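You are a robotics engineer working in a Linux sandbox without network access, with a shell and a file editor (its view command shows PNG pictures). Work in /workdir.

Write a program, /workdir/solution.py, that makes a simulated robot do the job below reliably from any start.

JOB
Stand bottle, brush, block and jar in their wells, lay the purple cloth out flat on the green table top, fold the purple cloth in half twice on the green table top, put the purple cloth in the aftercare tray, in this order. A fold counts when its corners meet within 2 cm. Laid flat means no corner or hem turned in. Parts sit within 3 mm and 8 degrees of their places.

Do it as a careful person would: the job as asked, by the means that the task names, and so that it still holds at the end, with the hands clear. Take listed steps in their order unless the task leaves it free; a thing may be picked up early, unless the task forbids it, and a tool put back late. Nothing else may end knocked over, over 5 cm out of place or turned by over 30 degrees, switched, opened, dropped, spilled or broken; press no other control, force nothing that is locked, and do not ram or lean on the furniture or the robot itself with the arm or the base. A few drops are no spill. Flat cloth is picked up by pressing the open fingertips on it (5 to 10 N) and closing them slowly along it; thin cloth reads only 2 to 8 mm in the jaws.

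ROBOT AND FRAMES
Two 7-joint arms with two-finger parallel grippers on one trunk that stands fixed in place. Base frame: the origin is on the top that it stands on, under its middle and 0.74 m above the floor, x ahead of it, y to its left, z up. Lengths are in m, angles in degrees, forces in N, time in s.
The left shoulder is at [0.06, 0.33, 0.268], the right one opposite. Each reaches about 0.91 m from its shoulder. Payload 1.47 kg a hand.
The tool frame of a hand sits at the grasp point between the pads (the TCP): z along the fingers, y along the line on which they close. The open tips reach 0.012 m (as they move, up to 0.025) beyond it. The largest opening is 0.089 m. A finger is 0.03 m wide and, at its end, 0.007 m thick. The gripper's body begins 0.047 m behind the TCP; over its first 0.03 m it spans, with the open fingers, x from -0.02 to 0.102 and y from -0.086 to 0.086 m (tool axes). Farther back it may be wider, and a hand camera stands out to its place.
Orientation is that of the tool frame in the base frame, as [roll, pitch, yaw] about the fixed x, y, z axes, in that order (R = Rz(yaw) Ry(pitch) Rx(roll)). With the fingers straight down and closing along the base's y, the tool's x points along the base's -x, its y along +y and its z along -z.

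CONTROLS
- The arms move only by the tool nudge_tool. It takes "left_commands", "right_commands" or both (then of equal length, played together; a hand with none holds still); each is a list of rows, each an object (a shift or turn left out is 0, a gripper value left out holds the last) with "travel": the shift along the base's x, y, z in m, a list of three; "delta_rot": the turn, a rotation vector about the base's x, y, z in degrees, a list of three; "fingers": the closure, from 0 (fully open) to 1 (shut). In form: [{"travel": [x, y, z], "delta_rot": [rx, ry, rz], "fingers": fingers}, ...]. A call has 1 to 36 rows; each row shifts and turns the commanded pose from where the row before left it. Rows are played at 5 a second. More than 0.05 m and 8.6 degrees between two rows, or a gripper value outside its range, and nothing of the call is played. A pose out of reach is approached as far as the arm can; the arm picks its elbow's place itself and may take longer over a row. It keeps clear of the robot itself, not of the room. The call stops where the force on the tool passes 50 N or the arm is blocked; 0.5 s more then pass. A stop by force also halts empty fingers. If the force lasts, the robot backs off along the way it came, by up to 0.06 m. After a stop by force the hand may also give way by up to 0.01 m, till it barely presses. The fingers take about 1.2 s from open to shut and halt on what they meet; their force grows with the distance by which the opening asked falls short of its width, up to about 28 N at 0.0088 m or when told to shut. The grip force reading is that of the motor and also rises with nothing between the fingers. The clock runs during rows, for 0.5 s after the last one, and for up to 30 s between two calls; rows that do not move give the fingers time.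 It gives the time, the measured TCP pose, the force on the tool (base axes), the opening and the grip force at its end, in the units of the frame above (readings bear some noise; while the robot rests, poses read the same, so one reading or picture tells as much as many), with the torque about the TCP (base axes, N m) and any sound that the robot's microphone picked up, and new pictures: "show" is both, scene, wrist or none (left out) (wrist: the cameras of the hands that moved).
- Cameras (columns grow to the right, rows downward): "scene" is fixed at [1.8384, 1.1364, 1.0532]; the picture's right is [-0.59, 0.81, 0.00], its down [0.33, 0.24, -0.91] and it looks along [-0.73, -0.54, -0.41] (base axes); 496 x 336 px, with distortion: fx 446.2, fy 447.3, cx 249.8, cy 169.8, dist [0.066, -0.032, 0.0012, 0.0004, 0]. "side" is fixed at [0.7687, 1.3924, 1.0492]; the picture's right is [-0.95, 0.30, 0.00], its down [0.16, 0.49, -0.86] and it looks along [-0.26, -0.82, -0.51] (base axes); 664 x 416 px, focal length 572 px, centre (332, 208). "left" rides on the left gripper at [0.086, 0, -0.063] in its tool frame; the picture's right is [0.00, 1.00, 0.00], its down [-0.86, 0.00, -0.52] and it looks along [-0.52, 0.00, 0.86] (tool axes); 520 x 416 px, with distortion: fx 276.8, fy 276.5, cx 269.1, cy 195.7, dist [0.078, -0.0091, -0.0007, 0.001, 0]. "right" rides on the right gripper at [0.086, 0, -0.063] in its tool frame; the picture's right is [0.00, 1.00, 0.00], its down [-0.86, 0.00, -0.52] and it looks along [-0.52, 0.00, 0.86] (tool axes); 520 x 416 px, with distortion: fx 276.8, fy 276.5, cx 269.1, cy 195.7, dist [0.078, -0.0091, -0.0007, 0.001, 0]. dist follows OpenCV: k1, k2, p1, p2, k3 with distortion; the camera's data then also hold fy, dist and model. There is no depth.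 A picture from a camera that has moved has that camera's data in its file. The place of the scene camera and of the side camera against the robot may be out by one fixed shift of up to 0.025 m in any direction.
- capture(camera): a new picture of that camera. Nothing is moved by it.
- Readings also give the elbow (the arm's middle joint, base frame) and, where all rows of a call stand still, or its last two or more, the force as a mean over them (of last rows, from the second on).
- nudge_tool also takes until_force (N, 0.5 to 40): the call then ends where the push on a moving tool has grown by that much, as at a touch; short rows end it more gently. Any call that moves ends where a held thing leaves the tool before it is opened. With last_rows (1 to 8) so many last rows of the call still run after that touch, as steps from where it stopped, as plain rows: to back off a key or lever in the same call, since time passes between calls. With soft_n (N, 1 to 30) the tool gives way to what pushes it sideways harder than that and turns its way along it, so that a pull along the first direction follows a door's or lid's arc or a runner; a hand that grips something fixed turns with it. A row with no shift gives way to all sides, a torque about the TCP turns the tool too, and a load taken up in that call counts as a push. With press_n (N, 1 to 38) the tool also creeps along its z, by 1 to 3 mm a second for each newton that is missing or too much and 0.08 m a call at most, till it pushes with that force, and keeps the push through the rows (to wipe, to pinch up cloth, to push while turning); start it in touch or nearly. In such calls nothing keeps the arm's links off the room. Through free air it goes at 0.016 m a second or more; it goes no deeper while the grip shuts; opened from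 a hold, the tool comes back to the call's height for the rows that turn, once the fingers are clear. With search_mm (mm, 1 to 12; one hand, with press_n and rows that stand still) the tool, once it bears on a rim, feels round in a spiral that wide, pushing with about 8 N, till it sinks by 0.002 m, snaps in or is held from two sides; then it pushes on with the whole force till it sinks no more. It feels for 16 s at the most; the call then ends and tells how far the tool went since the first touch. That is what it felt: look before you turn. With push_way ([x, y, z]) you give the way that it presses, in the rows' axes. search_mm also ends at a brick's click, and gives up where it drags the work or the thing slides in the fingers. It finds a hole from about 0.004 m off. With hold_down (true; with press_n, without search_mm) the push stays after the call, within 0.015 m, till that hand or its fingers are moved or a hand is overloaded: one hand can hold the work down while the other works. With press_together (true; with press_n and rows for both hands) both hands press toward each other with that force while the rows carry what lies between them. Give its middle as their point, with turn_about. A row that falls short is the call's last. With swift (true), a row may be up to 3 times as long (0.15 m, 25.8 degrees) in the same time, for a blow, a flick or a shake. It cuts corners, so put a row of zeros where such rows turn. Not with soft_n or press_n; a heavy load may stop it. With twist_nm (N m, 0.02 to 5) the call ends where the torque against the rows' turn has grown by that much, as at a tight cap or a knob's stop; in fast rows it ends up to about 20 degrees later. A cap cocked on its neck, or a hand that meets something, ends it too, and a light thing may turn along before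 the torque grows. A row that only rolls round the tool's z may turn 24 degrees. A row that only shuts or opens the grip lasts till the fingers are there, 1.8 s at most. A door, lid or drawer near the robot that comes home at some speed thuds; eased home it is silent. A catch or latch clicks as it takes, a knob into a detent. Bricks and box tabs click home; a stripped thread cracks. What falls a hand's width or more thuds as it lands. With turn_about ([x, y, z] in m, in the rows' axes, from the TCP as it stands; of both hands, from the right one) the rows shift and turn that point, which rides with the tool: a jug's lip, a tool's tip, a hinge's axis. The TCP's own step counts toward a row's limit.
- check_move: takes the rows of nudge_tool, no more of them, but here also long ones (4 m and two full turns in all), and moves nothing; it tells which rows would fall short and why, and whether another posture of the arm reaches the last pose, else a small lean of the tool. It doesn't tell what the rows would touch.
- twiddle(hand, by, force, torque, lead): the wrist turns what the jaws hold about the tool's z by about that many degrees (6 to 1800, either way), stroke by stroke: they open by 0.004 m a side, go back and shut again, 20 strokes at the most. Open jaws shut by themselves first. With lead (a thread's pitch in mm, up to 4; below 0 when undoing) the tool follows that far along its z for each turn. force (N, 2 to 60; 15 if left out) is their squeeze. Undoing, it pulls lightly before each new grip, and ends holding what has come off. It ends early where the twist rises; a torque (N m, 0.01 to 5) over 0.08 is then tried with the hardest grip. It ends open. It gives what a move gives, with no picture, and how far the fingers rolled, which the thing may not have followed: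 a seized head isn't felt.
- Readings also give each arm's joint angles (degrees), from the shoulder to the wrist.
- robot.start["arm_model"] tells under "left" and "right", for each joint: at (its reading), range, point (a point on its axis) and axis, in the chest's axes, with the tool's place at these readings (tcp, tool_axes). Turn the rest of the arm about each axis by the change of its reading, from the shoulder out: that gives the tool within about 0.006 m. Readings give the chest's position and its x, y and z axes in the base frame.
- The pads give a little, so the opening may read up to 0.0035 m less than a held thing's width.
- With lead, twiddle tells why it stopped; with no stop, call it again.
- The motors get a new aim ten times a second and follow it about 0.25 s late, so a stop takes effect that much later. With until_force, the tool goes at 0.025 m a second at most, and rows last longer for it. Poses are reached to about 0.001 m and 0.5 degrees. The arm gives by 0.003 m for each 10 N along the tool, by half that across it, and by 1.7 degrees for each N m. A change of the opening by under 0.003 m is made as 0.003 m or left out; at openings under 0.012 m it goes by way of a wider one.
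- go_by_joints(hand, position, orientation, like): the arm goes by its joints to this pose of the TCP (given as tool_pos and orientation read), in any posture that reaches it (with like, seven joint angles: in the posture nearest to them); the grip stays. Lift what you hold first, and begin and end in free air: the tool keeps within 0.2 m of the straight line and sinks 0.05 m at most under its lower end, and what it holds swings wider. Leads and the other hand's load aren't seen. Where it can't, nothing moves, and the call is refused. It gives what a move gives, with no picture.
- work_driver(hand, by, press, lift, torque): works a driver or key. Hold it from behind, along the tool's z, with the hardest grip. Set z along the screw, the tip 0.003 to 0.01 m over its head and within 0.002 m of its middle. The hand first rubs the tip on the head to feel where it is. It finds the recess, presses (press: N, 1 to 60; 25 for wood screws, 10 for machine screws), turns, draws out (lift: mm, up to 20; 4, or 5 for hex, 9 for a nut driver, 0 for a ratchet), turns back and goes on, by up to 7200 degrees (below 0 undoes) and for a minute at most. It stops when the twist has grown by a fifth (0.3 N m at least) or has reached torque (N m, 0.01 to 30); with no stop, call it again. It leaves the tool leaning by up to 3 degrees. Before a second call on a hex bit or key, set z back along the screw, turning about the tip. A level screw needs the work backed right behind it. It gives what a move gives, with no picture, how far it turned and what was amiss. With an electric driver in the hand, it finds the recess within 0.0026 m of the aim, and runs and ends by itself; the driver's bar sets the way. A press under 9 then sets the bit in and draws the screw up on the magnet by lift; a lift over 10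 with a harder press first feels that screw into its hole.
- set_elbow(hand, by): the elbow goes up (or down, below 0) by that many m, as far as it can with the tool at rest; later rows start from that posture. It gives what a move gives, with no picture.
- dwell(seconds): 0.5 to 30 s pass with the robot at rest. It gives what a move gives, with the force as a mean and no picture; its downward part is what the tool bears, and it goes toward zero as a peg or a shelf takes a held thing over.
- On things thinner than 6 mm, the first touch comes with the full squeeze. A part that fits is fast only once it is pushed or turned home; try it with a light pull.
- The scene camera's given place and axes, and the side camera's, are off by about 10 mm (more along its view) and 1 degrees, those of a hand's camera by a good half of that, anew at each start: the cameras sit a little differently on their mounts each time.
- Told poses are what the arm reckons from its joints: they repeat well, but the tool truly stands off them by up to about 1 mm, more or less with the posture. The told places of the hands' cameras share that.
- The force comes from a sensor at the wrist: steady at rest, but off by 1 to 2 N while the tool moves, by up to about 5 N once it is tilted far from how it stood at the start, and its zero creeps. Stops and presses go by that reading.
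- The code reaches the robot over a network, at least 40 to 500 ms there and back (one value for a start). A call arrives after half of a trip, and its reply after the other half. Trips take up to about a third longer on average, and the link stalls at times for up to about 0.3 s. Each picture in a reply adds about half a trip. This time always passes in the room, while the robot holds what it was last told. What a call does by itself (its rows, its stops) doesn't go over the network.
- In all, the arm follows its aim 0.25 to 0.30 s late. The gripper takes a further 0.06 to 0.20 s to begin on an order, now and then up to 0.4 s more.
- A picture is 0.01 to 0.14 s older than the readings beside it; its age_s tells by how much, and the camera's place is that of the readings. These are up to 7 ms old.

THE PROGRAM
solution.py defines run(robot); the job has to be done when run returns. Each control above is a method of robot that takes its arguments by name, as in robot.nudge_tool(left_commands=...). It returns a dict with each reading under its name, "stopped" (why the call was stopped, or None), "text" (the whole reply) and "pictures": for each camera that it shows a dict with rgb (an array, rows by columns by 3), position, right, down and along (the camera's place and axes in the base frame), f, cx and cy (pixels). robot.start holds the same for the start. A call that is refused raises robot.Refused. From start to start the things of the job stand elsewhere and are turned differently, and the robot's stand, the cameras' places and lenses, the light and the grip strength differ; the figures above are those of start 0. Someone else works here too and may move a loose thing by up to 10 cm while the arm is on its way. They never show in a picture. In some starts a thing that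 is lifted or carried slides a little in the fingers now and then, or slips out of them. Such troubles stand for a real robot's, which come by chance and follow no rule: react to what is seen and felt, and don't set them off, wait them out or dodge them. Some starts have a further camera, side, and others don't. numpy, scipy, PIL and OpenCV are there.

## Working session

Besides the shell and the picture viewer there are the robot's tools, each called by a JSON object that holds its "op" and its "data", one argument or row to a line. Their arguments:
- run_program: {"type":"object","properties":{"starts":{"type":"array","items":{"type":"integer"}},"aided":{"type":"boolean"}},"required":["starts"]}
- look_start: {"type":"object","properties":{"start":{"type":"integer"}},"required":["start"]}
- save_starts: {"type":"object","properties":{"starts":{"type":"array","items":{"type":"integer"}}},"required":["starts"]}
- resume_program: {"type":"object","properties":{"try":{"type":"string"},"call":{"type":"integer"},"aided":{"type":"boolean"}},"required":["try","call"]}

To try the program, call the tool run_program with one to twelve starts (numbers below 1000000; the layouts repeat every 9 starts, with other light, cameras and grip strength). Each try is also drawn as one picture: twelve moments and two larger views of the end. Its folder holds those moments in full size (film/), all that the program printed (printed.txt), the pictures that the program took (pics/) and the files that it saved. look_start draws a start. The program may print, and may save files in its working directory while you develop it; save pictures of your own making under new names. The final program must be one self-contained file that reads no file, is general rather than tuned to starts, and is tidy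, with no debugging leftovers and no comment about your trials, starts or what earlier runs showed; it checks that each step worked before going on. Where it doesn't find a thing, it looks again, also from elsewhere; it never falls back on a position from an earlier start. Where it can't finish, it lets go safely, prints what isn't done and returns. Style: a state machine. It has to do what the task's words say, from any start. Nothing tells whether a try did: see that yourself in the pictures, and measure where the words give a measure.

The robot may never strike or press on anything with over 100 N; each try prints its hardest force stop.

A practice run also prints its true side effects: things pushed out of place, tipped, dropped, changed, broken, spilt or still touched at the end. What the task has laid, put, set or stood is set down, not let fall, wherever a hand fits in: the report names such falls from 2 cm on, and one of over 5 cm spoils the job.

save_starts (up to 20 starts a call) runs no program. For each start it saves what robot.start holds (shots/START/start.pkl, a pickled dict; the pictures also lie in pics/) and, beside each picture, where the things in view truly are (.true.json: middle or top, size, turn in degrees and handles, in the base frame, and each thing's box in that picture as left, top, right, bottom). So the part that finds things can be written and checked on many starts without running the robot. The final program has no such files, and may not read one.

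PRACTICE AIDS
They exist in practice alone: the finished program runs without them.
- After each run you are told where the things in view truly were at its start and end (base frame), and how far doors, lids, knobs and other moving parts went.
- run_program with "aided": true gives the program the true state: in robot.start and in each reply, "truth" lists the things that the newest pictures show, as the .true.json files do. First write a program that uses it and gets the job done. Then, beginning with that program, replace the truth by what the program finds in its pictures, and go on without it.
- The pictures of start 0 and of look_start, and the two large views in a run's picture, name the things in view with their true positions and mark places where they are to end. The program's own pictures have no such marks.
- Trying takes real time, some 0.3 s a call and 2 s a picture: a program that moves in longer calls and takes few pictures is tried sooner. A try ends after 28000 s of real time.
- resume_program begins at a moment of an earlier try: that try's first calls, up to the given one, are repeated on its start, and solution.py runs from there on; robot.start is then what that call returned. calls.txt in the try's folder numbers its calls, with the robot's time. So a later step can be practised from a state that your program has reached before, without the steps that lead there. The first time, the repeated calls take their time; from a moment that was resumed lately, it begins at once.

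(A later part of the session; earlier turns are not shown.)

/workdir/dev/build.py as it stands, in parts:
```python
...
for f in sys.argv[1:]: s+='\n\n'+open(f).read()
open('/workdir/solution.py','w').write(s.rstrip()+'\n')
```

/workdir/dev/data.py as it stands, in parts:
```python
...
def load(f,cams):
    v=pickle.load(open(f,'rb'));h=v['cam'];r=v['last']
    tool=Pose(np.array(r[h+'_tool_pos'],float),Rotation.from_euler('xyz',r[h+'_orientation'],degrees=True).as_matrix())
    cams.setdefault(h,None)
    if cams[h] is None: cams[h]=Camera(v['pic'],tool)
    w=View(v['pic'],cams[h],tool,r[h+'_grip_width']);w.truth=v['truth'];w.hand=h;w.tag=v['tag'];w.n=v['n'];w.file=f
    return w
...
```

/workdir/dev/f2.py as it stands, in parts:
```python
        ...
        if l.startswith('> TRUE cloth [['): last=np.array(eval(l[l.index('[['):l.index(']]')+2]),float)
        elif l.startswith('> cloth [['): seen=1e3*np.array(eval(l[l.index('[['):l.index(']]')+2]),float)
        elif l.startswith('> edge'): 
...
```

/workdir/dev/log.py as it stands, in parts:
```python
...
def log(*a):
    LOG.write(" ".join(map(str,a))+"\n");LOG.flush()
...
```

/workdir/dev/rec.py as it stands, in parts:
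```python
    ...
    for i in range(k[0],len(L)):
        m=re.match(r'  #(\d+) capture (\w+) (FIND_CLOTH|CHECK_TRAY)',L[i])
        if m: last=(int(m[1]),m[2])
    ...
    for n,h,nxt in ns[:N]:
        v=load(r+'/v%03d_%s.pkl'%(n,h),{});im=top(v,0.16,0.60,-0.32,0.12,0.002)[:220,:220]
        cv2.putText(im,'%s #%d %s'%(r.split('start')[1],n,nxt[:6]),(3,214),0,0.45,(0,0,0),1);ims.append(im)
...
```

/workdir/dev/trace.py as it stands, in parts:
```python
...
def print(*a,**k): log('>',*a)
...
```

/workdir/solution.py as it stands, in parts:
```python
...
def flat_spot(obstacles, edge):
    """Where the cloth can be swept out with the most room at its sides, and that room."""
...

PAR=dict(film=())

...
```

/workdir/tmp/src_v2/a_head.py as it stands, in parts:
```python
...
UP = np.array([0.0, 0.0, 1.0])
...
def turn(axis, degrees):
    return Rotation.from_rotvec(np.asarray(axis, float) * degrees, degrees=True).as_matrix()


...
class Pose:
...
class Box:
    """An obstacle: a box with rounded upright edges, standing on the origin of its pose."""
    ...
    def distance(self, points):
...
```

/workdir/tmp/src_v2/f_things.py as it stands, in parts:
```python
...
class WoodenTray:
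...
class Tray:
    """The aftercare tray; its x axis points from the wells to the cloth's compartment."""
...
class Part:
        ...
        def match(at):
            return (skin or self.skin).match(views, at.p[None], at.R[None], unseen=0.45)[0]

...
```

```bash
cd /workdir && cat src/h_cloth.py src/l_scene.py; cat dev/top.py
```

```text
# ---------------------------------------------------------------- the cloth's outline

CLOTH_SIDE = 0.277
# Its outline in a picture, where the corners look rounded: flat, folded once and folded twice.
FLAT_SIZE, STRIP_SIZE, PACKET_SIZE = (0.273, 0.273), (0.277, 0.135), (0.135, 0.135)


@dataclass(frozen=True, eq=False)
class Patch:
    """The cloth as one picture shows it."""
    outline: np.ndarray  # on the table, counterclockwise, 2 mm a point
    cut: np.ndarray  # the points where it runs out of sight

    @staticmethod
    def seen_in(view, z=0.002):
        purple = cv2.morphologyEx((view.labels == PURPLE).astype(np.uint8), cv2.MORPH_OPEN, np.ones((3, 3)))
        mask = cv2.dilate(purple, np.ones((5, 5))) & (view.tint[..., 1] > 0.22)
        mask = cv2.resize(cv2.GaussianBlur(mask * 255.0, (0, 0), 0.7), None, fx=2, fy=2) > 110
        contours = cv2.findContours(mask.astype(np.uint8), cv2.RETR_EXTERNAL, cv2.CHAIN_APPROX_NONE)[0]
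        for contour in sorted(contours, key=cv2.contourArea, reverse=True)[:3]:
            pixels = contour[:, 0] / 2 - 0.25
            ring = view.on_plane(np.vstack([pixels, pixels[:1]]), z) * (1, 1, 0)
            area = cv2.contourArea(ring[:, :2].astype(np.float32), oriented=True)
            if abs(area) > 0.003 and over_table(ring).mean() > 0.3:
                near = pixels[:, None] + block_points((-4, 4), (-4, 4), (0,))[:, :2]
                cut = ring[:-1][(view.label_at(near) == HIDDEN).any(1)]
                ring = ndimage.gaussian_filter1d(ring[::int(np.sign(area))], 1.5, axis=0, mode="wrap")
                run = np.r_[0, np.cumsum(np.linalg.norm(np.diff(ring, axis=0), axis=1))]
                outline = np.stack([np.interp(np.arange(0, run[-1], 0.002), run, axis) for axis in ring.T], 1)
                return Patch(outline, cut)
        return None

    @property
    def area(self):
        return cv2.contourArea(self.outline[:, :2].astype(np.float32))

    @property
    def middle(self):
        return (self.outline.min(0) + self.outline.max(0)) / 2

    @property
    def angle(self):
        return wrap(cv2.minAreaRect(self.outline[:, :2].astype(np.float32))[2], 90)

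    @property
    def near_side(self):
        """The middle of the near side of the tightest rectangle round it, facing the far one."""
        R = turn(UP, self.angle)
        low, high = (self.outline @ R).min(0), (self.outline @ R).max(0)
        return Pose(R @ (low[0], (low[1] + high[1]) / 2, 0), R)

    @property
    def far_side(self):
        """The middle of its far side, with the axes of near_side."""
        near = self.near_side
        local = near.local(self.outline)
        middle = local[(np.abs(local[:, 1]) < 0.03) & (local[:, 0] > local[:, 0].mean())]
        return near @ Pose(np.array([np.median(middle[:, 0]), 0, 0]), np.eye(3))

    @property
    def corners(self):
        """The outermost points toward the near right, far right, far left and near left."""
        diagonals = np.array([heading(self.angle + k) for k in (-135, -45, 45, 135)])
        return self.outline[(self.outline @ diagonals.T).argmax(0)]

    @property
    def sides(self):
        """The lengths of the right, far, left and near side."""
        return np.linalg.norm(np.roll(self.corners, -1, 0) - self.corners, axis=1)

    def covers(self, points):
        """How far inside the outline each point lies."""
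        ring = self.outline[:, :2].astype(np.float32)
        return np.array([cv2.pointPolygonTest(ring, (float(x), float(y)), True) for x, y, _ in points])

    def onto(self, point):
        """The point if it lies on the cloth, else the nearest one that lies well on it."""
        steps = np.arange(-0.05, 0.051, 0.0025)
        points = point + block_points(steps, steps, (0,))
        costs = np.linalg.norm(points - point, axis=1) + 3 * np.maximum(0.009 - self.covers(points), 0)
        return point if self.covers([point])[0] > 0.002 else points[costs.argmin()]

    def off_middle(self, pose):
        """How far to the left of the pose the middle between the side hems lies, or None if they don't both show."""
        local = pose.local(self.outline)
        band = local[np.abs(local[:, 0]) < 0.012, 1]
        print('band', band.size and (band.min(), band.max()))
        return (band.min() + band.max()) / 2 if band.size and abs(np.ptp(band) - CLOTH_SIDE) < 0.012 else None

    def is_rectangle(self, length, width, tolerance):
        """Whether it is an even rectangle of that length along x and that width, with all its corners."""
        corners = self.corners
        diagonals = np.linalg.norm(corners[:2] - corners[2:], axis=1)
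        quad = cv2.contourArea(corners[:, :2].astype(np.float32))
        return (np.abs(self.sides - (length, width, length, width)).max() < tolerance
                and np.abs(diagonals - np.hypot(length, width)).max() < 1.3 * tolerance
                and abs(self.area - quad) < tolerance * (length + width) / 2)

    def hems(self, facing):
        """Pairs of corners with a whole side of the cloth between them, as (flaw, corner, corner).

        The flaw is the smaller, the cleaner a side is and the more it looks along `facing`.
        Going from the first corner to the second, the cloth lies on the right.
        """
        ring = self.outline
        back, ahead = unit(np.roll(ring, 10, 0) - ring), unit(np.roll(ring, -10, 0) - ring)
        sharp = np.sum(back * ahead, 1) - 2 * (np.cross(ahead, back)[:, 2] < 0)
        tips = np.flatnonzero((sharp == ndimage.maximum_filter1d(sharp, 17, mode="wrap")) & (sharp > -0.65))
        found = []
        for i, j in itertools.permutations(tips, 2):
            edge = np.roll(ring, -i, 0)[:(j - i) % len(ring) + 1]
            length, inward = np.linalg.norm(ring[j] - ring[i]), np.cross(UP, unit(ring[j] - ring[i]))
            flaw = (abs(length - CLOTH_SIDE) + 0.5 * np.abs((edge - ring[i]) @ inward).max()
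                    + 0.015 * (abs(sharp[i]) + abs(sharp[j])) + 0.008 * (1 + inward @ facing))
            if flaw < 0.09 and 0.17 < length < CLOTH_SIDE + 0.015:
                found.append((flaw, ring[j], ring[i]))
        print('hems', [(round(f, 3), a[:2].round(3).tolist(), b[:2].round(3).tolist()) for f, a, b in sorted(found, key=rating)[:3]])
        return sorted(found, key=rating)[:3]


class TableEdge:
    """The middle of the table's far edge, which runs along the y axis of its pose."""

    @staticmethod
    def outline(view, pose):
        strip = rectangle(0.05, 0.21, 0)[[0, 1, 3, 2]] - (0.05, 0, 0)
        return samples_within(visible_samples(view, pose, strip, (1, 1, 1), PURPLE), (-0.001, -0.2, -1), (1, 0.2, 1))
# ---------------------------------------------------------------- what stands where

class Scene:
    """Where the trays and the parts were last seen."""

    def __init__(self):
        self.tray = self.board = None
        self.edge = TABLE_X[1]
        self.loose = {}
        self.seated = set()

    def parts(self):
        return {**self.loose, **{part: part.seat(self.tray) for part in self.seated}}

    def obstacles(self, but=None):
        boxes = Tray.boxes(self.tray) if self.tray else []
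        boxes += [Box(self.board, WoodenTray.size)] if self.board else []
        return boxes + [part.box(pose) for part, pose in self.parts().items() if part is not but]

    def in_compartment(self, points, play):
        return np.abs(self.tray.local(points)[:, :2] - (Tray.compartment_x, 0)).max() < 0.092 + play

    def clear_of_parts(self, views, but=None, also=()):
        bodies = [pose.apply(part.corners) for part, pose in self.parts().items() if part is not but]
        return [view.without(bodies + list(also)) for view in views]

    def of_held(self, view, part):
        """The view as it shows a part in the hand: only parts that stand before it hide it."""
        def away(pose):
            return np.linalg.norm((pose.p - view.pose.p)[:2])

        return view.between_fingers().without([pose.apply(other.corners) for other, pose in self.parts().items()
                                               if other is not part and away(pose) < away(view.tool)])

    def update_tray(self, views, also=()):
        """Refit the aftercare tray, or find it anew; say whether it was seen."""
        clear = self.clear_of_parts(views, also=also)
        fit = fit_outline(clear, Tray, self.tray, reaches=(10, 6, 3, 2))
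        at_any_depth = fit_outline(clear, Tray, fit.pose, (0.002, 0.002, 0.002, 0, 0, 1), (3, 2))
        if not (max(fit.support, at_any_depth.support) > 0.6 and fit.count > 50):
            pose, match = Tray.search(views)
            fit = match > 0.5 and fit_outline(views, Tray, pose, reaches=(12, 8, 5, 3, 2))
            if not (fit and fit.support > 0.6 and fit.count > 120):
                return False
        self.tray = fit.pose
        return True

    def update_board(self, views):
        pose, match = WoodenTray.search(views)
        fit = match > 0.7 and fit_outline(views, WoodenTray, pose, reaches=(10, 6, 3, 2))
        if fit and fit.support > 0.75 and fit.count > 80:
            self.board = fit.pose

    def update_edge(self, views):
        fit = fit_outline(views, TableEdge, Pose(np.array([self.edge, -0.13, 0]), np.eye(3)),
                          (0.01, 0, 0, 0, 0, 0), (16, 8, 4, 2))
        print('edge', fit.support, fit.count, fit.pose.p[0])
        if fit.support > 0.7 and fit.count > 25:
            self.edge = fit.pose.p[0]

    def sits_in_well(self, views, part):
        """Whether the views show the part standing on the floor of its well."""
        seat, proud = part.seat(self.tray), Tray.insert_top
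        fit = fit_outline(views, Portion(part, low=(-1, -1, proud)), seat, (0.002, 0.002, 0.003, 0, 0, 2), (4, 3, 2))
        match = part.skin.above(proud).match(views, seat.p[None], seat.R[None], unseen=0.5)[0]
        print('sits', part.name, round(fit.support, 2), round(match, 2), (fit.pose.p - seat.p).round(4))
        convincing = part in self.seated or match > 0.65 or match + fit.support > 1.3
        in_place = (np.abs(fit.pose.p - seat.p) < (0.005, 0.005, 0.011)).all()
        return convincing and in_place and min(match, fit.support) > 0.4

    def find_part(self, views, part):
        """Look for a loose part where it was, standing, lying and leaning; note and return its pose."""
        others = [pose.apply(other.corners) for other, pose in self.parts().items() if other is not part]
        views = [view.without(others + [self.board.apply(WoodenTray.body)]) for view in views]

        def over(low, high, half):
            middle, reach = ((low + high) / 2, 0), ((high - low) / 2, half)
            return lambda p: (np.abs(self.tray.local(p)[:, :2] - middle) < reach).all(1)

        floors = ((0.0, lambda p: over_table(p) & ~over(-0.115, 0.115, 0.085)(p)),
                  (Tray.floor, over(-0.065, 0.13, 0.1)), (Tray.insert_top, over(-0.145, -0.045, 0.11)))
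        best = max(part.rated(views, self.loose.get(part), -0.1), part.search(views, *floors[0]), key=rating)
        if best[0] < 1.5:
            found = [part.search(views, *floor) for floor in floors[1:]]
            found += [part.search(views, *floor, lying=True) for floor in floors]
            best = max(best, *found, key=rating)
        if best[0] < 1.65 and len(views) > 1 and not (best[0] > 1.4 and stands(best[1])):
            merit, pose = part.search_leaning(views)
            if pose and min(box.distance(pose.apply(part.corners)).min() for box in self.obstacles(part)) < 0.01:
                best = max(best, (merit, pose), key=rating)
        print('found', part.name, best[0], best[1] and (part.middle(best[1]), best[1].R[:, 2]))
        if best[1]:
            self.loose[part] = best[1]
        return best[1]

    def update_wells(self, views):
        self.seated = {part for part in PARTS if self.sits_in_well(views, part)}
        self.loose = {}

    def find_parts(self, views):
        """Find the loose parts, those of unique colour first; return the ones not seen."""
        self.loose = {}
        bottle, brush, block, jar = PARTS
        return [part for part in (bottle, block, jar, brush)
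                if part not in self.seated and not self.find_part(views, part)]

    def well_in_view(self, view, part, held):
        """The part's seat, by the edges round its well, where the camera's errors are the held part's."""
        middle = np.array([Tray.wells_x, part.well_y, Tray.insert_top])
        views = self.clear_of_parts([view], also=[held.apply(part.corners)])
        near = Portion(Tray, middle - (0.04, 0.05, 0.01), middle + (0.04, 0.05, 0.002))
        fit = fit_outline(views, near, self.tray, (0.001, 0.001, 0, 0, 0, 0), (3, 2))
        print('well', round(fit.support, 2), fit.count, fit.pose.p - self.tray.p)
        return part.seat(fit.pose if fit.support > 0.6 else self.tray)


def pose_in_hand(view, part, expected):
    """The held part's pose in the tool frame, free to have slid or turned between the pads."""
    def merit(fit):
        return fit.support + part.skin.match([view], fit.pose.p[None], fit.pose.R[None])[0] + 0.12 * (fit is fits[0])

    level, start = hand_axes(bearing(view.tool.R[:, 1]) - 90), view.tool @ expected
    guesses = [(0, (6, 4, 2))] + [(sunk, (12, 8, 5, 3, 2)) for sunk in (0.003, 0.009, 0.015)]
    fits = [fit_outline([view], part, start.raised(-sunk), (0.003, 0.0005, 0.006, 0.7, 4, 0), reaches, level)
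            for sunk, reaches in guesses]
    print('in hand', [(round(fit.support, 2), round(float(merit(fit)), 2)) for fit in fits])
    best = max(fits, key=merit)
    return view.tool.inverse() @ best.pose if best.support > 0.58 else expected


def foot_in_view(view, part, expected):
    """The held part, shifted sideways till its foot lies on the picture's edges if they bear that out."""
    fit = fit_outline([view], Portion(part, high=(1, 1, 0.02)), expected,
                      (0.0015, 0.0015, 0, 0, 0, 0), (6, 4, 2))
    print('foot', round(fit.support, 2), fit.count, fit.pose.p - expected.p)
    return fit if fit.support > 0.6 else replace(fit, pose=expected)


def held_in_view(view, part, grasp, gripped):
    """The held part's pose: as it was gripped, unless the picture shows that it has slid since."""
    slide = pose_in_hand(view, part, gripped) @ gripped.inverse()
    held = slide @ grasp.inverse()
    print('slide', held.p - grasp.inverse().p, held.turn_to(grasp.inverse()))
    still, slid = (foot_in_view(view, part, view.tool @ pose) for pose in (grasp.inverse(), held))
    sunk = still.pose.p[2] - slid.pose.p[2]
    return still.pose if sunk < 0.005 and still.support > max(0.6, slid.support - 0.05) else slid.pose


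# top.py RUN_startS[:k] ... : top views (1 mm/px) of the last k wide pictures of a run without log
import sys,glob,json,cv2,numpy as np
rows=[]
for a in sys.argv[1:]:
    run,_,k=a.partition(':');k=int(k or 7);row=[]
    for f in sorted(glob.glob('/workdir/runs/%s/pics/*_[lr]*.png'%run)):
        c=json.load(open(f[:-3]+'json'))
        if c['position'][2]<0.385: continue
        row.append((f,c))
    ims=[]
    for f,c in row[-k:]:
        im=cv2.imread(f);R=np.array([c['right'],c['down'],c['along']]);p=np.array(c['position'])
        def grab(x0,y0,n,s):
            u,v=np.meshgrid(np.arange(n),np.arange(n));P=np.stack([x0-(v-n/2)*s,y0-(u-n/2)*s,0*u+0.003],-1)
            px=cv2.projectPoints(((P-p)@R.T).reshape(-1,3),np.zeros(3),np.zeros(3),np.array([[c['f'],0,c['cx']],[0,c['fy'],c['cy']],[0,0,1]]),np.array(c['dist'],float))[0].reshape(n,n,2).astype(np.float32)
            return cv2.remap(im,px[...,0],px[...,1],cv2.INTER_CUBIC)
        t=grab(0.38,-0.2,200,0.004).astype(int);m=(t[...,0]>t[...,1]*1.2)&(t[...,2]>t[...,1]*1.12)
        v,u=np.nonzero(m);x0,y0=(0.38-(np.median(v)-100)*0.004,-0.2-(np.median(u)-100)*0.004) if len(v) else (0.38,-0.2)
        s=0.001 if m.sum()*16e-6>0.028 else 0.0006
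        t=grab(x0,y0,340,s);cv2.putText(t,run[-4:]+' '+f.split('/')[-1][:3],(3,14),0,0.5,(0,0,255),1);ims.append(t)
    rows.append(np.hstack(ims+[0*ims[0]]*(k-len(ims))))
w=max(r.shape[1] for r in rows)
cv2.imwrite('/workdir/tmp/m.png',np.vstack([np.pad(r,((0,0),(0,w-r.shape[1]),(0,0))) for r in rows]))
```

```bash
cd /workdir && cat > dev/moved.py <<'E'
import sys,glob,numpy as np
np.set_printoptions(linewidth=200,precision=0,suppress=True)
from collections import defaultdict
D=defaultdict(list)
for r in sorted(glob.glob('/workdir/runs/*_start*')):
    n=int(r.split('/')[-1][:3])
    if n<int(sys.argv[1]): continue
    try: L=open(r+'/log.txt').read().split('\n')
    except: continue
    if 'FAULT' in ''.join(L): continue
    prev=None;act=None;last=None;fing={}
    for l in L:
        if l.startswith('STATE'):
            s=l.split()[1]
            if s not in('FIND_CLOTH','LET_GO','CHECK_TRAY'): act=s
        elif 'press_n' in l and ' p[' in l:
            import re
            fing={h:np.array(eval(p))*1e3 for h,p in re.findall(r'([lr]) p(\[[^\]]*\])',l)}
        elif l.startswith('> TRUE cloth [['):
            c=np.array(eval(l[l.index('[['):l.index(']]')+2]),float)
            if act=='PULL_BACK' and len(fing)==2:
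                d=[min(c[:,:2]-f[:2],key=np.linalg.norm) for f in fing.values()]
                D[act].append((np.linalg.norm(np.mean(d,0)-(-8,0)),np.mean(d,0),r.split('/')[-1]))
            elif act in('FOLD_ONCE','SHIFT_CLOTH','FOLD_TWICE') and last is not None:
                D[act].append((abs(c[:,1].mean()-last[:,1].mean()+(15 if act=='FOLD_ONCE' else 0)),c.mean(0)-last.mean(0),r.split('/')[-1]))
            last=c;act=None
for k,v in D.items():
    print(k,len(v))
    for x in sorted(v,key=lambda x:-x[0])[:7]: print('  ',x[1],x[2])
E
python3 dev/moved.py 85; for s in 202 204 205; do grep -B14 -A16 "did not close" runs/131_start$s/log.txt | grep -E "found|STATE|did not|nudge" | cut -c1-170; echo; done; sed -n '/class Box/,/^def /p' src/*.py | head -40
```

```text
PULL_BACK 96
   [18. 69.] 112_start132
   [-29.  33.] 131_start200
   [29.  3.] 099_start104
   [ 16. -14.] 085_start87
   [ 16. -12.] 085_start87
   [ 13. -17.] 085_start87
   [ 14. -15.] 085_start87
FOLD_ONCE 90
   [31. 15. -0.] 099_start104
   [0. 0. 0.] 131_start200
   [0. 0. 0.] 131_start200
   [0. 0. 0.] 131_start200
   [0. 0. 0.] 131_start200
   [0. 0. 0.] 131_start200
   [0. 0. 0.] 131_start200
SHIFT_CLOTH 182
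   [153. -21.   0.] 090_start95
   [148. -20.   0.] 099_start109
   [147. -20.   0.] 112_start130
   [147. -20.  -0.] 099_start102
   [150. -19.   0.] 090_start101
   [147. -19.   0.] 114_start152
   [142. -17.   0.] 099_start103
FOLD_TWICE 91
   [-121.   30.   -2.] 124_start1009
   [-118.   28.   -1.] 122_start1009
   [-120.   27.   -1.] 123_start1009
   [-142.   10.    2.] 099_start108
   [-142.   10.    3.] 129_start1002
   [-146.    8.    2.] 099_start109
   [-142.    8.    0.] 112_start132
  #62 151s nudge {'until_force': 5} r p[0.2477, -0.3691, 0.0591] F[0.1, 0.0, 0.7] w0.0300 q[-89, -16, 66, 156, -153, -33, 49] STOP stopped in row 10 (right hand): the for
  #63 153s nudge  r p[0.2477, -0.3691, 0.0591] F[0.2, -0.1, -0.2] w0.0380 q[-89, -16, 66, 156, -153, -33, 49]  
  #64 155s nudge  r p[0.2482, -0.3691, 0.1289] F[-0.1, 0.0, -0.4] w0.0380 q[-77, -29, 49, 153, -152, -50, 45]  
STATE CHECK_PART 155.1 n 64
STATE REACH_PART 155.1 n 65
  #66 160s nudge  r p[0.431, -0.1473, 0.1152] F[-0.1, -0.2, -0.2] w0.0806 q[-103, -54, 100, 109, -123, -71, 103]  
> found jar 1.9626971844435022 (array([ 0.432 , -0.1468,  0.021 ]), array([0., 0., 1.]))
STATE GRIP_PART 159.9 n 67
  #68 162s nudge  r p[0.4324, -0.147, 0.1152] F[-0.2, 0.0, -0.1] w0.0562 q[-103, -54, 100, 108, -123, -71, 103]  
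  #69 166s nudge {'until_force': 6} r p[0.4322, -0.1468, 0.0502] F[-0.2, 0.1, 0.0] w0.0562 q[-106, -57, 107, 112, -117, -64, 99]  
  #70 168s nudge  r p[0.4322, -0.1468, 0.0503] F[-0.2, 0.1, -0.1] w0.0285 q[-106, -57, 107, 112, -117, -64, 99]  
> GRIP_PART: the fingers did not close on the jar
STATE LET_GO 168.1 n 70
  #72 170s nudge  r p[0.432, -0.1468, 0.1699] F[-0.2, -0.1, -0.3] w0.0285 q[-102, -51, 95, 104, -127, -77, 106]  
STATE FIND_PARTS 170.5 n 72
  #76 179s nudge  r p[0.3298, -0.3849, 0.2364] F[0.1, 0.1, -0.1] w0.0840 q[-41, -44, 24, 149, 17, 73, -28]  
  #77 181s nudge  r p[0.3298, -0.3849, 0.2364] F[0.1, 0.1, -0.2] w0.0889 q[-41, -44, 24, 149, 17, 73, -28]  
  #79 184s nudge  r p[0.3973, -0.1989, 0.329] F[0.0, 0.1, -0.2] w0.0889 q[-37, -40, 42, 126, 26, 82, -4]  

STATE REACH_PART 142.2 n 64
  #66 146s nudge  r p[0.2863, -0.3772, 0.1702] F[0.0, -0.1, -0.1] w0.0381 q[1, -11, 6, 142, 163, -53, 110]  
  #71 159s nudge  r p[0.4155, -0.1342, 0.1159] F[0.1, -0.1, 0.1] w0.0803 q[-98, -56, 97, 111, -121, -73, 100]  
> found jar 1.9331654860520624 (array([ 0.4158, -0.1339,  0.021 ]), array([0., 0., 1.]))
STATE GRIP_PART 159.0 n 72
  #73 162s nudge  r p[0.4164, -0.1337, 0.116] F[0.1, -0.2, 0.2] w0.0573 q[-99, -56, 97, 111, -121, -73, 100]  
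  #74 166s nudge {'until_force': 6} r p[0.4163, -0.1337, 0.0513] F[0.1, -0.1, 0.3] w0.0573 q[-101, -59, 105, 114, -115, -66, 96]  
  #75 168s nudge  r p[0.4163, -0.1337, 0.0513] F[0.2, -0.1, 0.3] w0.0292 q[-101, -59, 105, 114, -115, -66, 96]  
> GRIP_PART: the fingers did not close on the jar
STATE LET_GO 168.2 n 75
  #77 171s nudge  r p[0.416, -0.1331, 0.17] F[0.0, -0.2, 0.0] w0.0292 q[-97, -53, 92, 107, -125, -78, 103]  
STATE FIND_PARTS 170.8 n 77
  #78 174s nudge  r p[0.3171, -0.3886, 0.2195] F[0.1, 0.0, 0.0] w0.0888 q[-100, -53, 50, 143, -132, -73, 125]  
  #82 181s nudge  r p[0.3113, -0.1999, 0.31] F[0.0, -0.1, 0.0] w0.0888 q[-55, -53, 43, 129, -140, -76, 157]  
> found jar 1.7196590600417974 (array([ 0.4294, -0.2275,  0.021 ]), array([0., 0., 1.]))
STATE REACH_PART 180.6 n 83

STATE REACH_PART 137.9 n 67
  #69 142s nudge  r p[0.2803, -0.3988, 0.1701] F[0.3, 0.2, 0.0] w0.0379 q[-20, -41, -9, 161, 8, 68, -122]  
  #73 151s nudge  r p[0.4956, -0.1194, 0.1159] F[0.4, 0.4, 0.2] w0.0799 q[-118, -56, 114, 86, -128, -73, 107]  
> found jar 1.9384157554780859 (array([ 0.4941, -0.1176,  0.021 ]), array([0., 0., 1.]))
STATE GRIP_PART 151.1 n 74
  #75 153s nudge  r p[0.4951, -0.1181, 0.1161] F[0.3, 0.3, 0.0] w0.0569 q[-118, -56, 114, 86, -128, -73, 107]  
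  #76 157s nudge {'until_force': 6} r p[0.4944, -0.1175, 0.0511] F[0.1, 0.2, 0.2] w0.0569 q[-120, -59, 119, 89, -125, -66, 105]  
  #77 159s nudge  r p[0.4945, -0.1175, 0.0511] F[0.3, 0.1, 0.3] w0.0288 q[-120, -59, 119, 89, -125, -66, 105]  
> GRIP_PART: the fingers did not close on the jar
STATE LET_GO 159.1 n 77
  #79 161s nudge  r p[0.4943, -0.1181, 0.1706] F[0.2, 0.1, -0.2] w0.0288 q[-118, -52, 111, 81, -131, -79, 110]  
STATE FIND_PARTS 161.3 n 79
  #84 172s nudge  r p[0.3623, -0.4053, 0.2357] F[0.2, 0.1, -0.4] w0.0888 q[-32, -33, 16, 144, 9, 68, -22]  
  #86 175s nudge  r p[0.3963, -0.2009, 0.3292] F[0.3, 0.0, 0.0] w0.0888 q[-24, -34, 34, 126, 18, 79, 4]  

class Box:
    """An obstacle: a box with rounded upright edges, standing on the origin of its pose."""
    pose: Pose
    size: tuple
    rounding: float = 0.0

    def distance(self, points):
        half = np.array(self.size) / 2
        over = np.abs(self.pose.local(points) - half[2] * UP) - half
        flat = over[..., :2] + self.rounding
        side = (np.linalg.norm(np.maximum(flat, 0), axis=-1) + np.minimum(flat.max(-1), 0)
                - self.rounding)
        both = np.stack([side, over[..., 2]], -1)
        return np.linalg.norm(np.maximum(both, 0), axis=-1) + np.minimum(both.max(-1), 0)


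# ---------------------------------------------------------------- the arms' shape and joints

# The things on the table to the left, and the sign that stands at its back.
NEXT_TABLE = (Box(Pose(np.array([0.2, 0.9, 0.0]), np.eye(3)), (0.8, 1.0, 0.12)),
              Box(Pose(np.array([-0.1, 1.0, 0.0]), np.eye(3)), (0.3, 1.0, 0.34)))


def tip_reach(opening):
```

```bash
cd /workdir && python3 dev/sum.py 112 | grep -A4 start132; python3 dev/sum.py 99 | grep -A4 "start104"; awk '/STATE PULL_BACK/{f=1} f' runs/112_start132/log.txt | grep -E "^(STATE|> TRUE|> pair|> [A-Z])" | cut -c1-150 | head -24; echo;  awk '/STATE PULL_BACK/{f=1} f' runs/099_start104/log.txt | grep -E "^(STATE|> TRUE|> pair|> [A-Z])" | cut -c1-150 | head -24; cat dev/sum.py; for r in 099 112 114 116 122 131; do python3 dev/sum.py $((10#$r)) | grep -E "^$r" | cut -c1-110; done | grep -v "MD.L.P.1.h.([0-9]*)2.h.([0-9]*)Tc" | sort -u
```

```text
112_start132 L6 SrgsrgsrgsXBdfrgsrgsf.M.MD.L.PX.P.1.h.(7)2.h.(9)Tc(9)!
      1 x SEAT_PART: the block does not go into its well
      1 x PULL_BACK: the arms cannot take this together
112_start133 L7 Srgsrgsrgsrgsf.MD.L.P.1.h.(6)2.h.(8)Tc(7)!
112_start134 L8 Srgsrgsrgsrgsf.M.MD.L.P.1.h.(6)2.h.(9)Tc(8)!
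STATE PULL_BACK 336.1 n 155
> pair 0.008
> PULL_BACK: the arms cannot take this together
STATE LET_GO 336.1 n 155
STATE FIND_CLOTH 336.1 n 155
> TRUE cloth [[351, -286, 3], [555, -272, -75], [552, -4, -65], [338, -12, 1]] dist [219, 353, 274, 268, 347, 224] {'lies_open': 0.77}
STATE PULL_BACK 337.9 n 157
> pair 0.022837841224683554
STATE FIND_CLOTH 366.3 n 169
> TRUE cloth [[230, -258, 2], [505, -276, 3], [524, -3, 1], [248, 16, 1]] dist [276, 389, 275, 274, 389, 277] {'lies_open': 1.0}
STATE FOLD_ONCE 385.1 n 179
> pair 0.02702128723052734
STATE FIND_CLOTH 430.3 n 199
> TRUE cloth [[255, -148, 5], [531, -144, 5], [534, -146, 1], [255, -146, 1]] dist [276, 279, 4, 5, 276, 279] {'lies_open': 0.53}
STATE SHIFT_CLOTH 442.1 n 207
STATE FIND_CLOTH 455.5 n 213
> TRUE cloth [[275, -147, 5], [552, -145, 5], [555, -148, 0], [275, -145, 2]] dist [277, 280, 4, 7, 277, 280] {'lies_open': 0.53}
STATE FOLD_TWICE 458.3 n 215
> pair 0.016272664041134078
STATE FIND_CLOTH 490.4 n 226
> TRUE cloth [[272, -142, 3], [270, -133, 4], [274, -137, 6], [272, -139, 1]] dist [9, 6, 4, 6, 7, 6] {'lies_open': 0.27}
STATE SHIFT_CLOTH 498.1 n 229
STATE FIND_CLOTH 513.9 n 235
> TRUE cloth [[416, -154, 3], [413, -146, 4], [418, -149, 6], [416, -152, 1]] dist [9, 6, 3, 6, 7, 6] {'lies_open': 0.28}

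STATE PULL_BACK 274.8 n 124
> pair 0.022837841224682985
STATE FIND_CLOTH 300.5 n 135
> TRUE cloth [[247, -252, 1], [523, -253, 2], [525, 24, 2], [250, 24, 4]] dist [276, 392, 276, 277, 389, 275] {'lies_open': 1.0}
STATE FOLD_ONCE 308.7 n 140
> pair 0.030080015776283775
STATE FIND_CLOTH 359.1 n 157
> TRUE cloth [[265, -125, 1], [539, -114, 1], [567, -40, 5], [299, -119, 1]] dist [274, 314, 35, 79, 240, 279] {'lies_open': 0.56}
STATE LAY_FLAT 371.4 n 165
> pair 0.01568549738767322
STATE FIND_CLOTH 408.3 n 179
> TRUE cloth [[356, -68, 14], [563, 3, -53], [350, -7, 7], [403, 57, 5]] dist [229, 62, 134, 222, 179, 83] {'lies_open': 0.36}
STATE PULL_BACK 417.7 n 185
> pair 0.030480594784874995
STATE FIND_CLOTH 448.0 n 199
> TRUE cloth [[268, -166, 10], [510, -94, 2], [270, -105, 6], [334, -52, 10]] dist [253, 61, 132, 240, 181, 83] {'lies_open': 0.37}
STATE LAY_FLAT 463.7 n 208
> pair 0.015740022236669204
> LAY_FLAT: the fingers have not caught the cloth
STATE LET_GO 486.9 n 218
STATE FIND_CLOTH 496.7 n 225
> TRUE cloth [[260, -150, 5], [504, -106, 1], [268, -96, 6], [336, -48, 10]] dist [248, 55, 127, 236, 178, 83] {'lies_open': 0.36}
STATE LAY_FLAT 502.5 n 228
> pair 0.015635131503055177
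# sum.py RUN : one line a start: states (short), troubles, final corner spread
import sys,glob,re
S=dict(SURVEY='S',FIND_PARTS='f',REACH_PART='r',GRIP_PART='g',CARRY_PART='',SEAT_PART='s',CHECK_PART='',PUT_BACK_PART='B',SET_DOWN_PART='d',FIND_CLOTH='.',MAKE_ROOM='M',DRAW_CLOTH='D',LAY_FLAT='L',PULL_BACK='P',FOLD_ONCE='1',FOLD_TWICE='2',STOW_CLOTH='T',CHECK_TRAY='c',SHIFT_CLOTH='h',LET_GO='',SHAKE_OUT='K',FINISH='!')
for r in sorted(glob.glob('/workdir/runs/%s_*'%sys.argv[1])):
    L=open(r+'/log.txt').read().split('\n');o='';tr=[];last=''
    for l in L:
        if l.startswith('STATE'):
            s=l.split()[1]
            if s in('FOLD_TWICE','STOW_CLOTH','FINISH') and last:
                C=eval(last[last.index('[['):last.index(']]')+2]);d=eval(last.split('dist ')[1].split(' {')[0])
                o+='(%d)'%(max(d[2],d[3]) if s=='FOLD_TWICE' and d[2]<100 else max(d) if s!='FOLD_TWICE' else max(d[0],d[5]));last=''
            o+=S.get(s,'<'+s+'>')
        elif l.startswith('> TRUE cloth [['): last=l
        elif re.match(r'> [A-Z_]+:',l) or 'Error' in l: tr.append(l[2:100]);o+='X'
    print(r.split('/')[-1],'L%d'%(int(r.split('start')[1])%9),o)
    for t in dict.fromkeys(tr): print('     ',tr.count(t),'x',t)
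112_start132 L6 SrgsrgsrgsXBdfrgsrgsf.M.MD.L.PX.P.1.h.(7)2.h.(9)Tc(9)!
112_start136 L1 SrgsrgsrgsrgsXf.MD.L.P.1.h.(7)2.h.h.(13)Tc(9)!
114_start143 L8 SrgsrgsrgsrgXfrgsf.M.MD.L.P.1.h.(7)2.h.h.(10)Tc(9)!
131_start200 L2 SrgsrgsXBdfrgsrgsrgsf.MD.L.P.1X.1X.1X.1X.1X.1X.1(390)!Traceback (most recent call last):
  File "/workdir/dev/sum.py", line 5, in <module>
    L=open(r+'/log.txt').read().split('\n');o='';tr=[];last=''
      ~~~~^^^^^^^^^^^^^^
FileNotFoundError: [Errno 2] No such file or directory: '/workdir/runs/116_start1000/log.txt'
```

```bash
cd /workdir && python3 - <<'E'
import pickle,cv2,numpy as np
ims=[]
for n in (157,172,176):
    d=pickle.load(open('runs/131_start200/v%03d_right.pkl'%n,'rb'));ims.append(d['pic']['rgb'][...,::-1])
    print(n,[t.get('own_corners') for t in d['truth'] if t['name']=='purple cloth'],[ (t['centre'],t['yaw']) for t in d['truth'] if t['name']=='wooden tray' and 'centre' in t])
cv2.imwrite('tmp/m.png',np.hstack(ims))
E
ls runs/131_start200/film; cat runs/131_start200/calls.txt | sed -n 160,176p | cut -c1-200
```

```text
157 [[[0.326, -0.265, 0.001], [0.551, -0.277, -0.052], [0.557, 0.0, -0.059], [0.342, 0.003, 0.022]]] [([0.245, 0.145, 0.009], 82.0)]
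172 [[[0.211, -0.229, 0.001], [0.488, -0.241, 0.002], [0.494, 0.039, 0.001], [0.225, 0.043, 0.019]]] [([0.245, 0.145, 0.009], 82.0)]
176 [[[0.211, -0.229, 0.001], [0.488, -0.241, 0.002], [0.494, 0.039, 0.001], [0.225, 0.043, 0.019]]] [([0.245, 0.145, 0.009], 82.0)]
00_0s.png
01_23s.png
02_55s.png
03_80s.png
04_105s.png
05_137s.png
06_174s.png
07_204s.png
08_263s.png
09_311s.png
10_390s.png
11_444s.png
160 394.6 s nudge_tool
161 398.0 s go_by_joints
162 399.9 s nudge_tool
163 402.7 s nudge_tool
164 405.3 s nudge_tool
165 406.8 s nudge_tool
166 408.4 s nudge_tool
167 409.8 s nudge_tool
168 413.7 s nudge_tool
169 415.8 s nudge_tool
170 419.6 s nudge_tool
171 422.7 s nudge_tool
172 423.1 s capture
173 426.9 s go_by_joints
174 429.4 s go_by_joints
175 430.7 s nudge_tool
176 431.0 s capture
```

View /workdir/tmp/m.png

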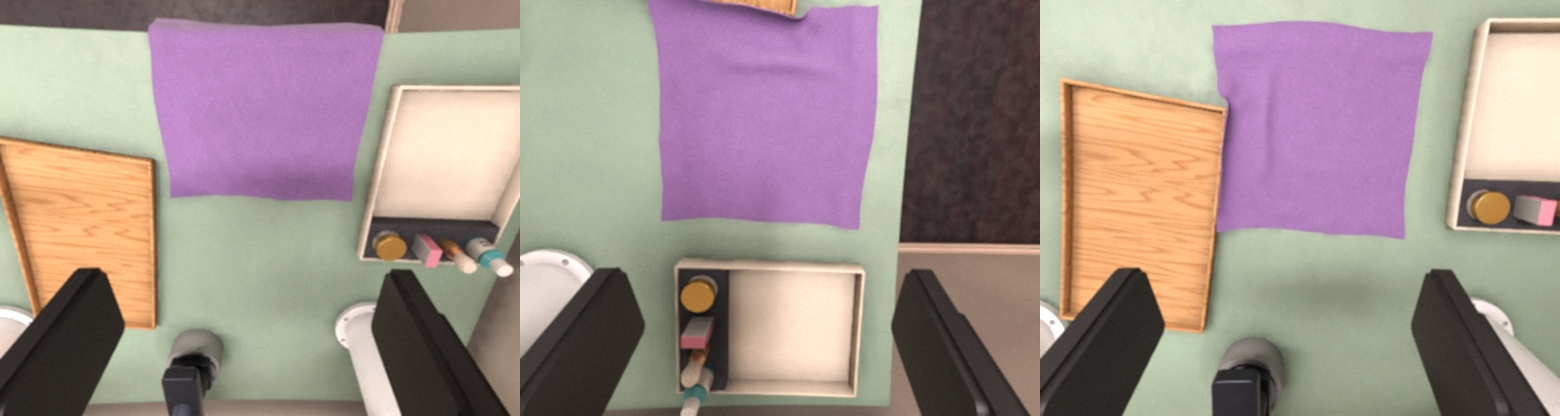

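```bash
cd /workdir && cat dev/y.sh; grep -n "def unit" -A4 src/a_head.py; grep -n "def boxes" -A12 src/f_things.py; python3 - <<'E'
import glob,pickle,numpy as np,re
src=open('/workdir/solution.py').read().split('PAR=dict')[0];G={};exec(src,G);globals().update(G)
out=[]
for r in sorted(glob.glob('/workdir/runs/*_start*')):
    n=int(r.split('/')[-1][:3])
    if n<112: continue
    try: L=open(r+'/log.txt').read().split('\n')
    except: continue
    seen=None;cap=None;st=None;flat=None
    for l in L:
        if l.startswith('> cloth [['): seen=np.array(eval(l[l.index('[['):l.index(']]')+2]),float)
        m=re.match(r'  #(\d+) capture (\w+)',l)
        if m: cap=m.groups()
        if l.startswith('STATE FOLD_ONCE') and flat is None and seen is not None:
            T=pickle.load(open(r+'/v%03d_%s.pkl'%(int(cap[0]),cap[1]),'rb'))['truth']
            P={t['name']:Pose(np.array([*t['centre'][:2],0]),turn(UP,t['yaw']-90)) for t in T if 'centre' in t and 'tray' in t['name']}
            if len(P)<2: break
            boxes=Tray.boxes(P['aftercare tray'])+[Box(P['wooden tray'],WoodenTray.size)]
            c=np.c_[seen,np.full(4,0.009)];ring=np.vstack([np.linspace(a,b,50) for a,b in zip(c,np.roll(c,1,0))])
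            spot,room=flat_spot(boxes,0.5435)
            flat=(min(b.distance(ring).min() for b in boxes)*1e3,room*1e3,*(1e3*(c.mean(0)-spot.p)[:2]))
        if l.startswith('STATE SHIFT_CLOTH') and flat: 
            out.append((*flat,1e3*(seen[1:3,1].mean()-spot.p[1]),r.split('/')[-1]));break
    else:
        if flat: out.append((*flat,0,r.split('/')[-1]))
for o in sorted(out)[:14]: print('clear %.0f room %.0f off %.0f %.0f lane %.0f %s'%o)
A=np.array([o[:5] for o in out if o[4]]);print(len(A),A.mean(0),A.std(0),A.min(0),A.max(0))
E
```

```text
#!/bin/bash
cd /workdir; dev/j.sh "folds=1,begin='FIND_CLOTH',at=(0.415,-0.06,0),stop=('FINISH',),$1" dev/chop.py $2
64:def unit(vector):
65-    return vector / np.maximum(np.linalg.norm(vector, axis=-1, keepdims=True), 1e-12)
66-
67-
68-def rating(entry):
68:    def boxes(cls, pose):
69-        """The insert and the compartment's three outer walls."""
70-        walls = [((-0.0945, 0), (0.069, 0.194)), ((0.1265, 0), (0.005, 0.194)),
71-                 ((0, -0.0945), (0.258, 0.005)), ((0, 0.0945), (0.258, 0.005))]
72-        return [Box(pose @ Pose(at_height(at, 0), np.eye(3)), (*size, cls.size[2])) for at, size in walls]
73-
74-    @classmethod
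75-    def search(cls, views):
76-        anchor = np.array([cls.wells_x, 0, cls.insert_top])
77-        poses = poses_around(blobs(views, DARK, cls.insert_top, 2), anchor, np.eye(3), range(0, 360, 10))
78-        return cls.skin.search(views, *poses, 0.015, covers=PURPLE)
79-
80-
clear -9 room 15 off -30 34 lane 0 131_start200
clear 2 room 25 off -11 25 lane 75 114_start144
clear 9 room 14 off -7 8 lane 62 122_start1009
clear 12 room 14 off 1 -4 lane 47 112_start128
clear 13 room 16 off 1 -1 lane 51 131_start208
clear 14 room 16 off -2 3 lane 53 122_start136
clear 14 room 19 off -4 5 lane 56 112_start136
clear 15 room 18 off -3 5 lane 51 113_start127
clear 15 room 15 off -2 -1 lane 56 131_start209
clear 16 room 16 off -0 -2 lane 49 113_start110
clear 16 room 17 off -6 4 lane 56 114_start145
clear 17 room 21 off -2 5 lane 59 122_start142
clear 17 room 15 off -4 -2 lane 48 122_start137
clear 18 room 17 off -1 0 lane 50 114_start146
54 [24.16535869 22.96611468 -1.45641083  1.31666667 53.41018519] [8.97899237 7.56212445 2.84782019 4.11707994 4.53180509] [  1.59661375  13.91982318 -10.82610743  -3.775       42.7       ] [40.6749618  37.73771839  4.57420984 25.075      74.55      ]
```

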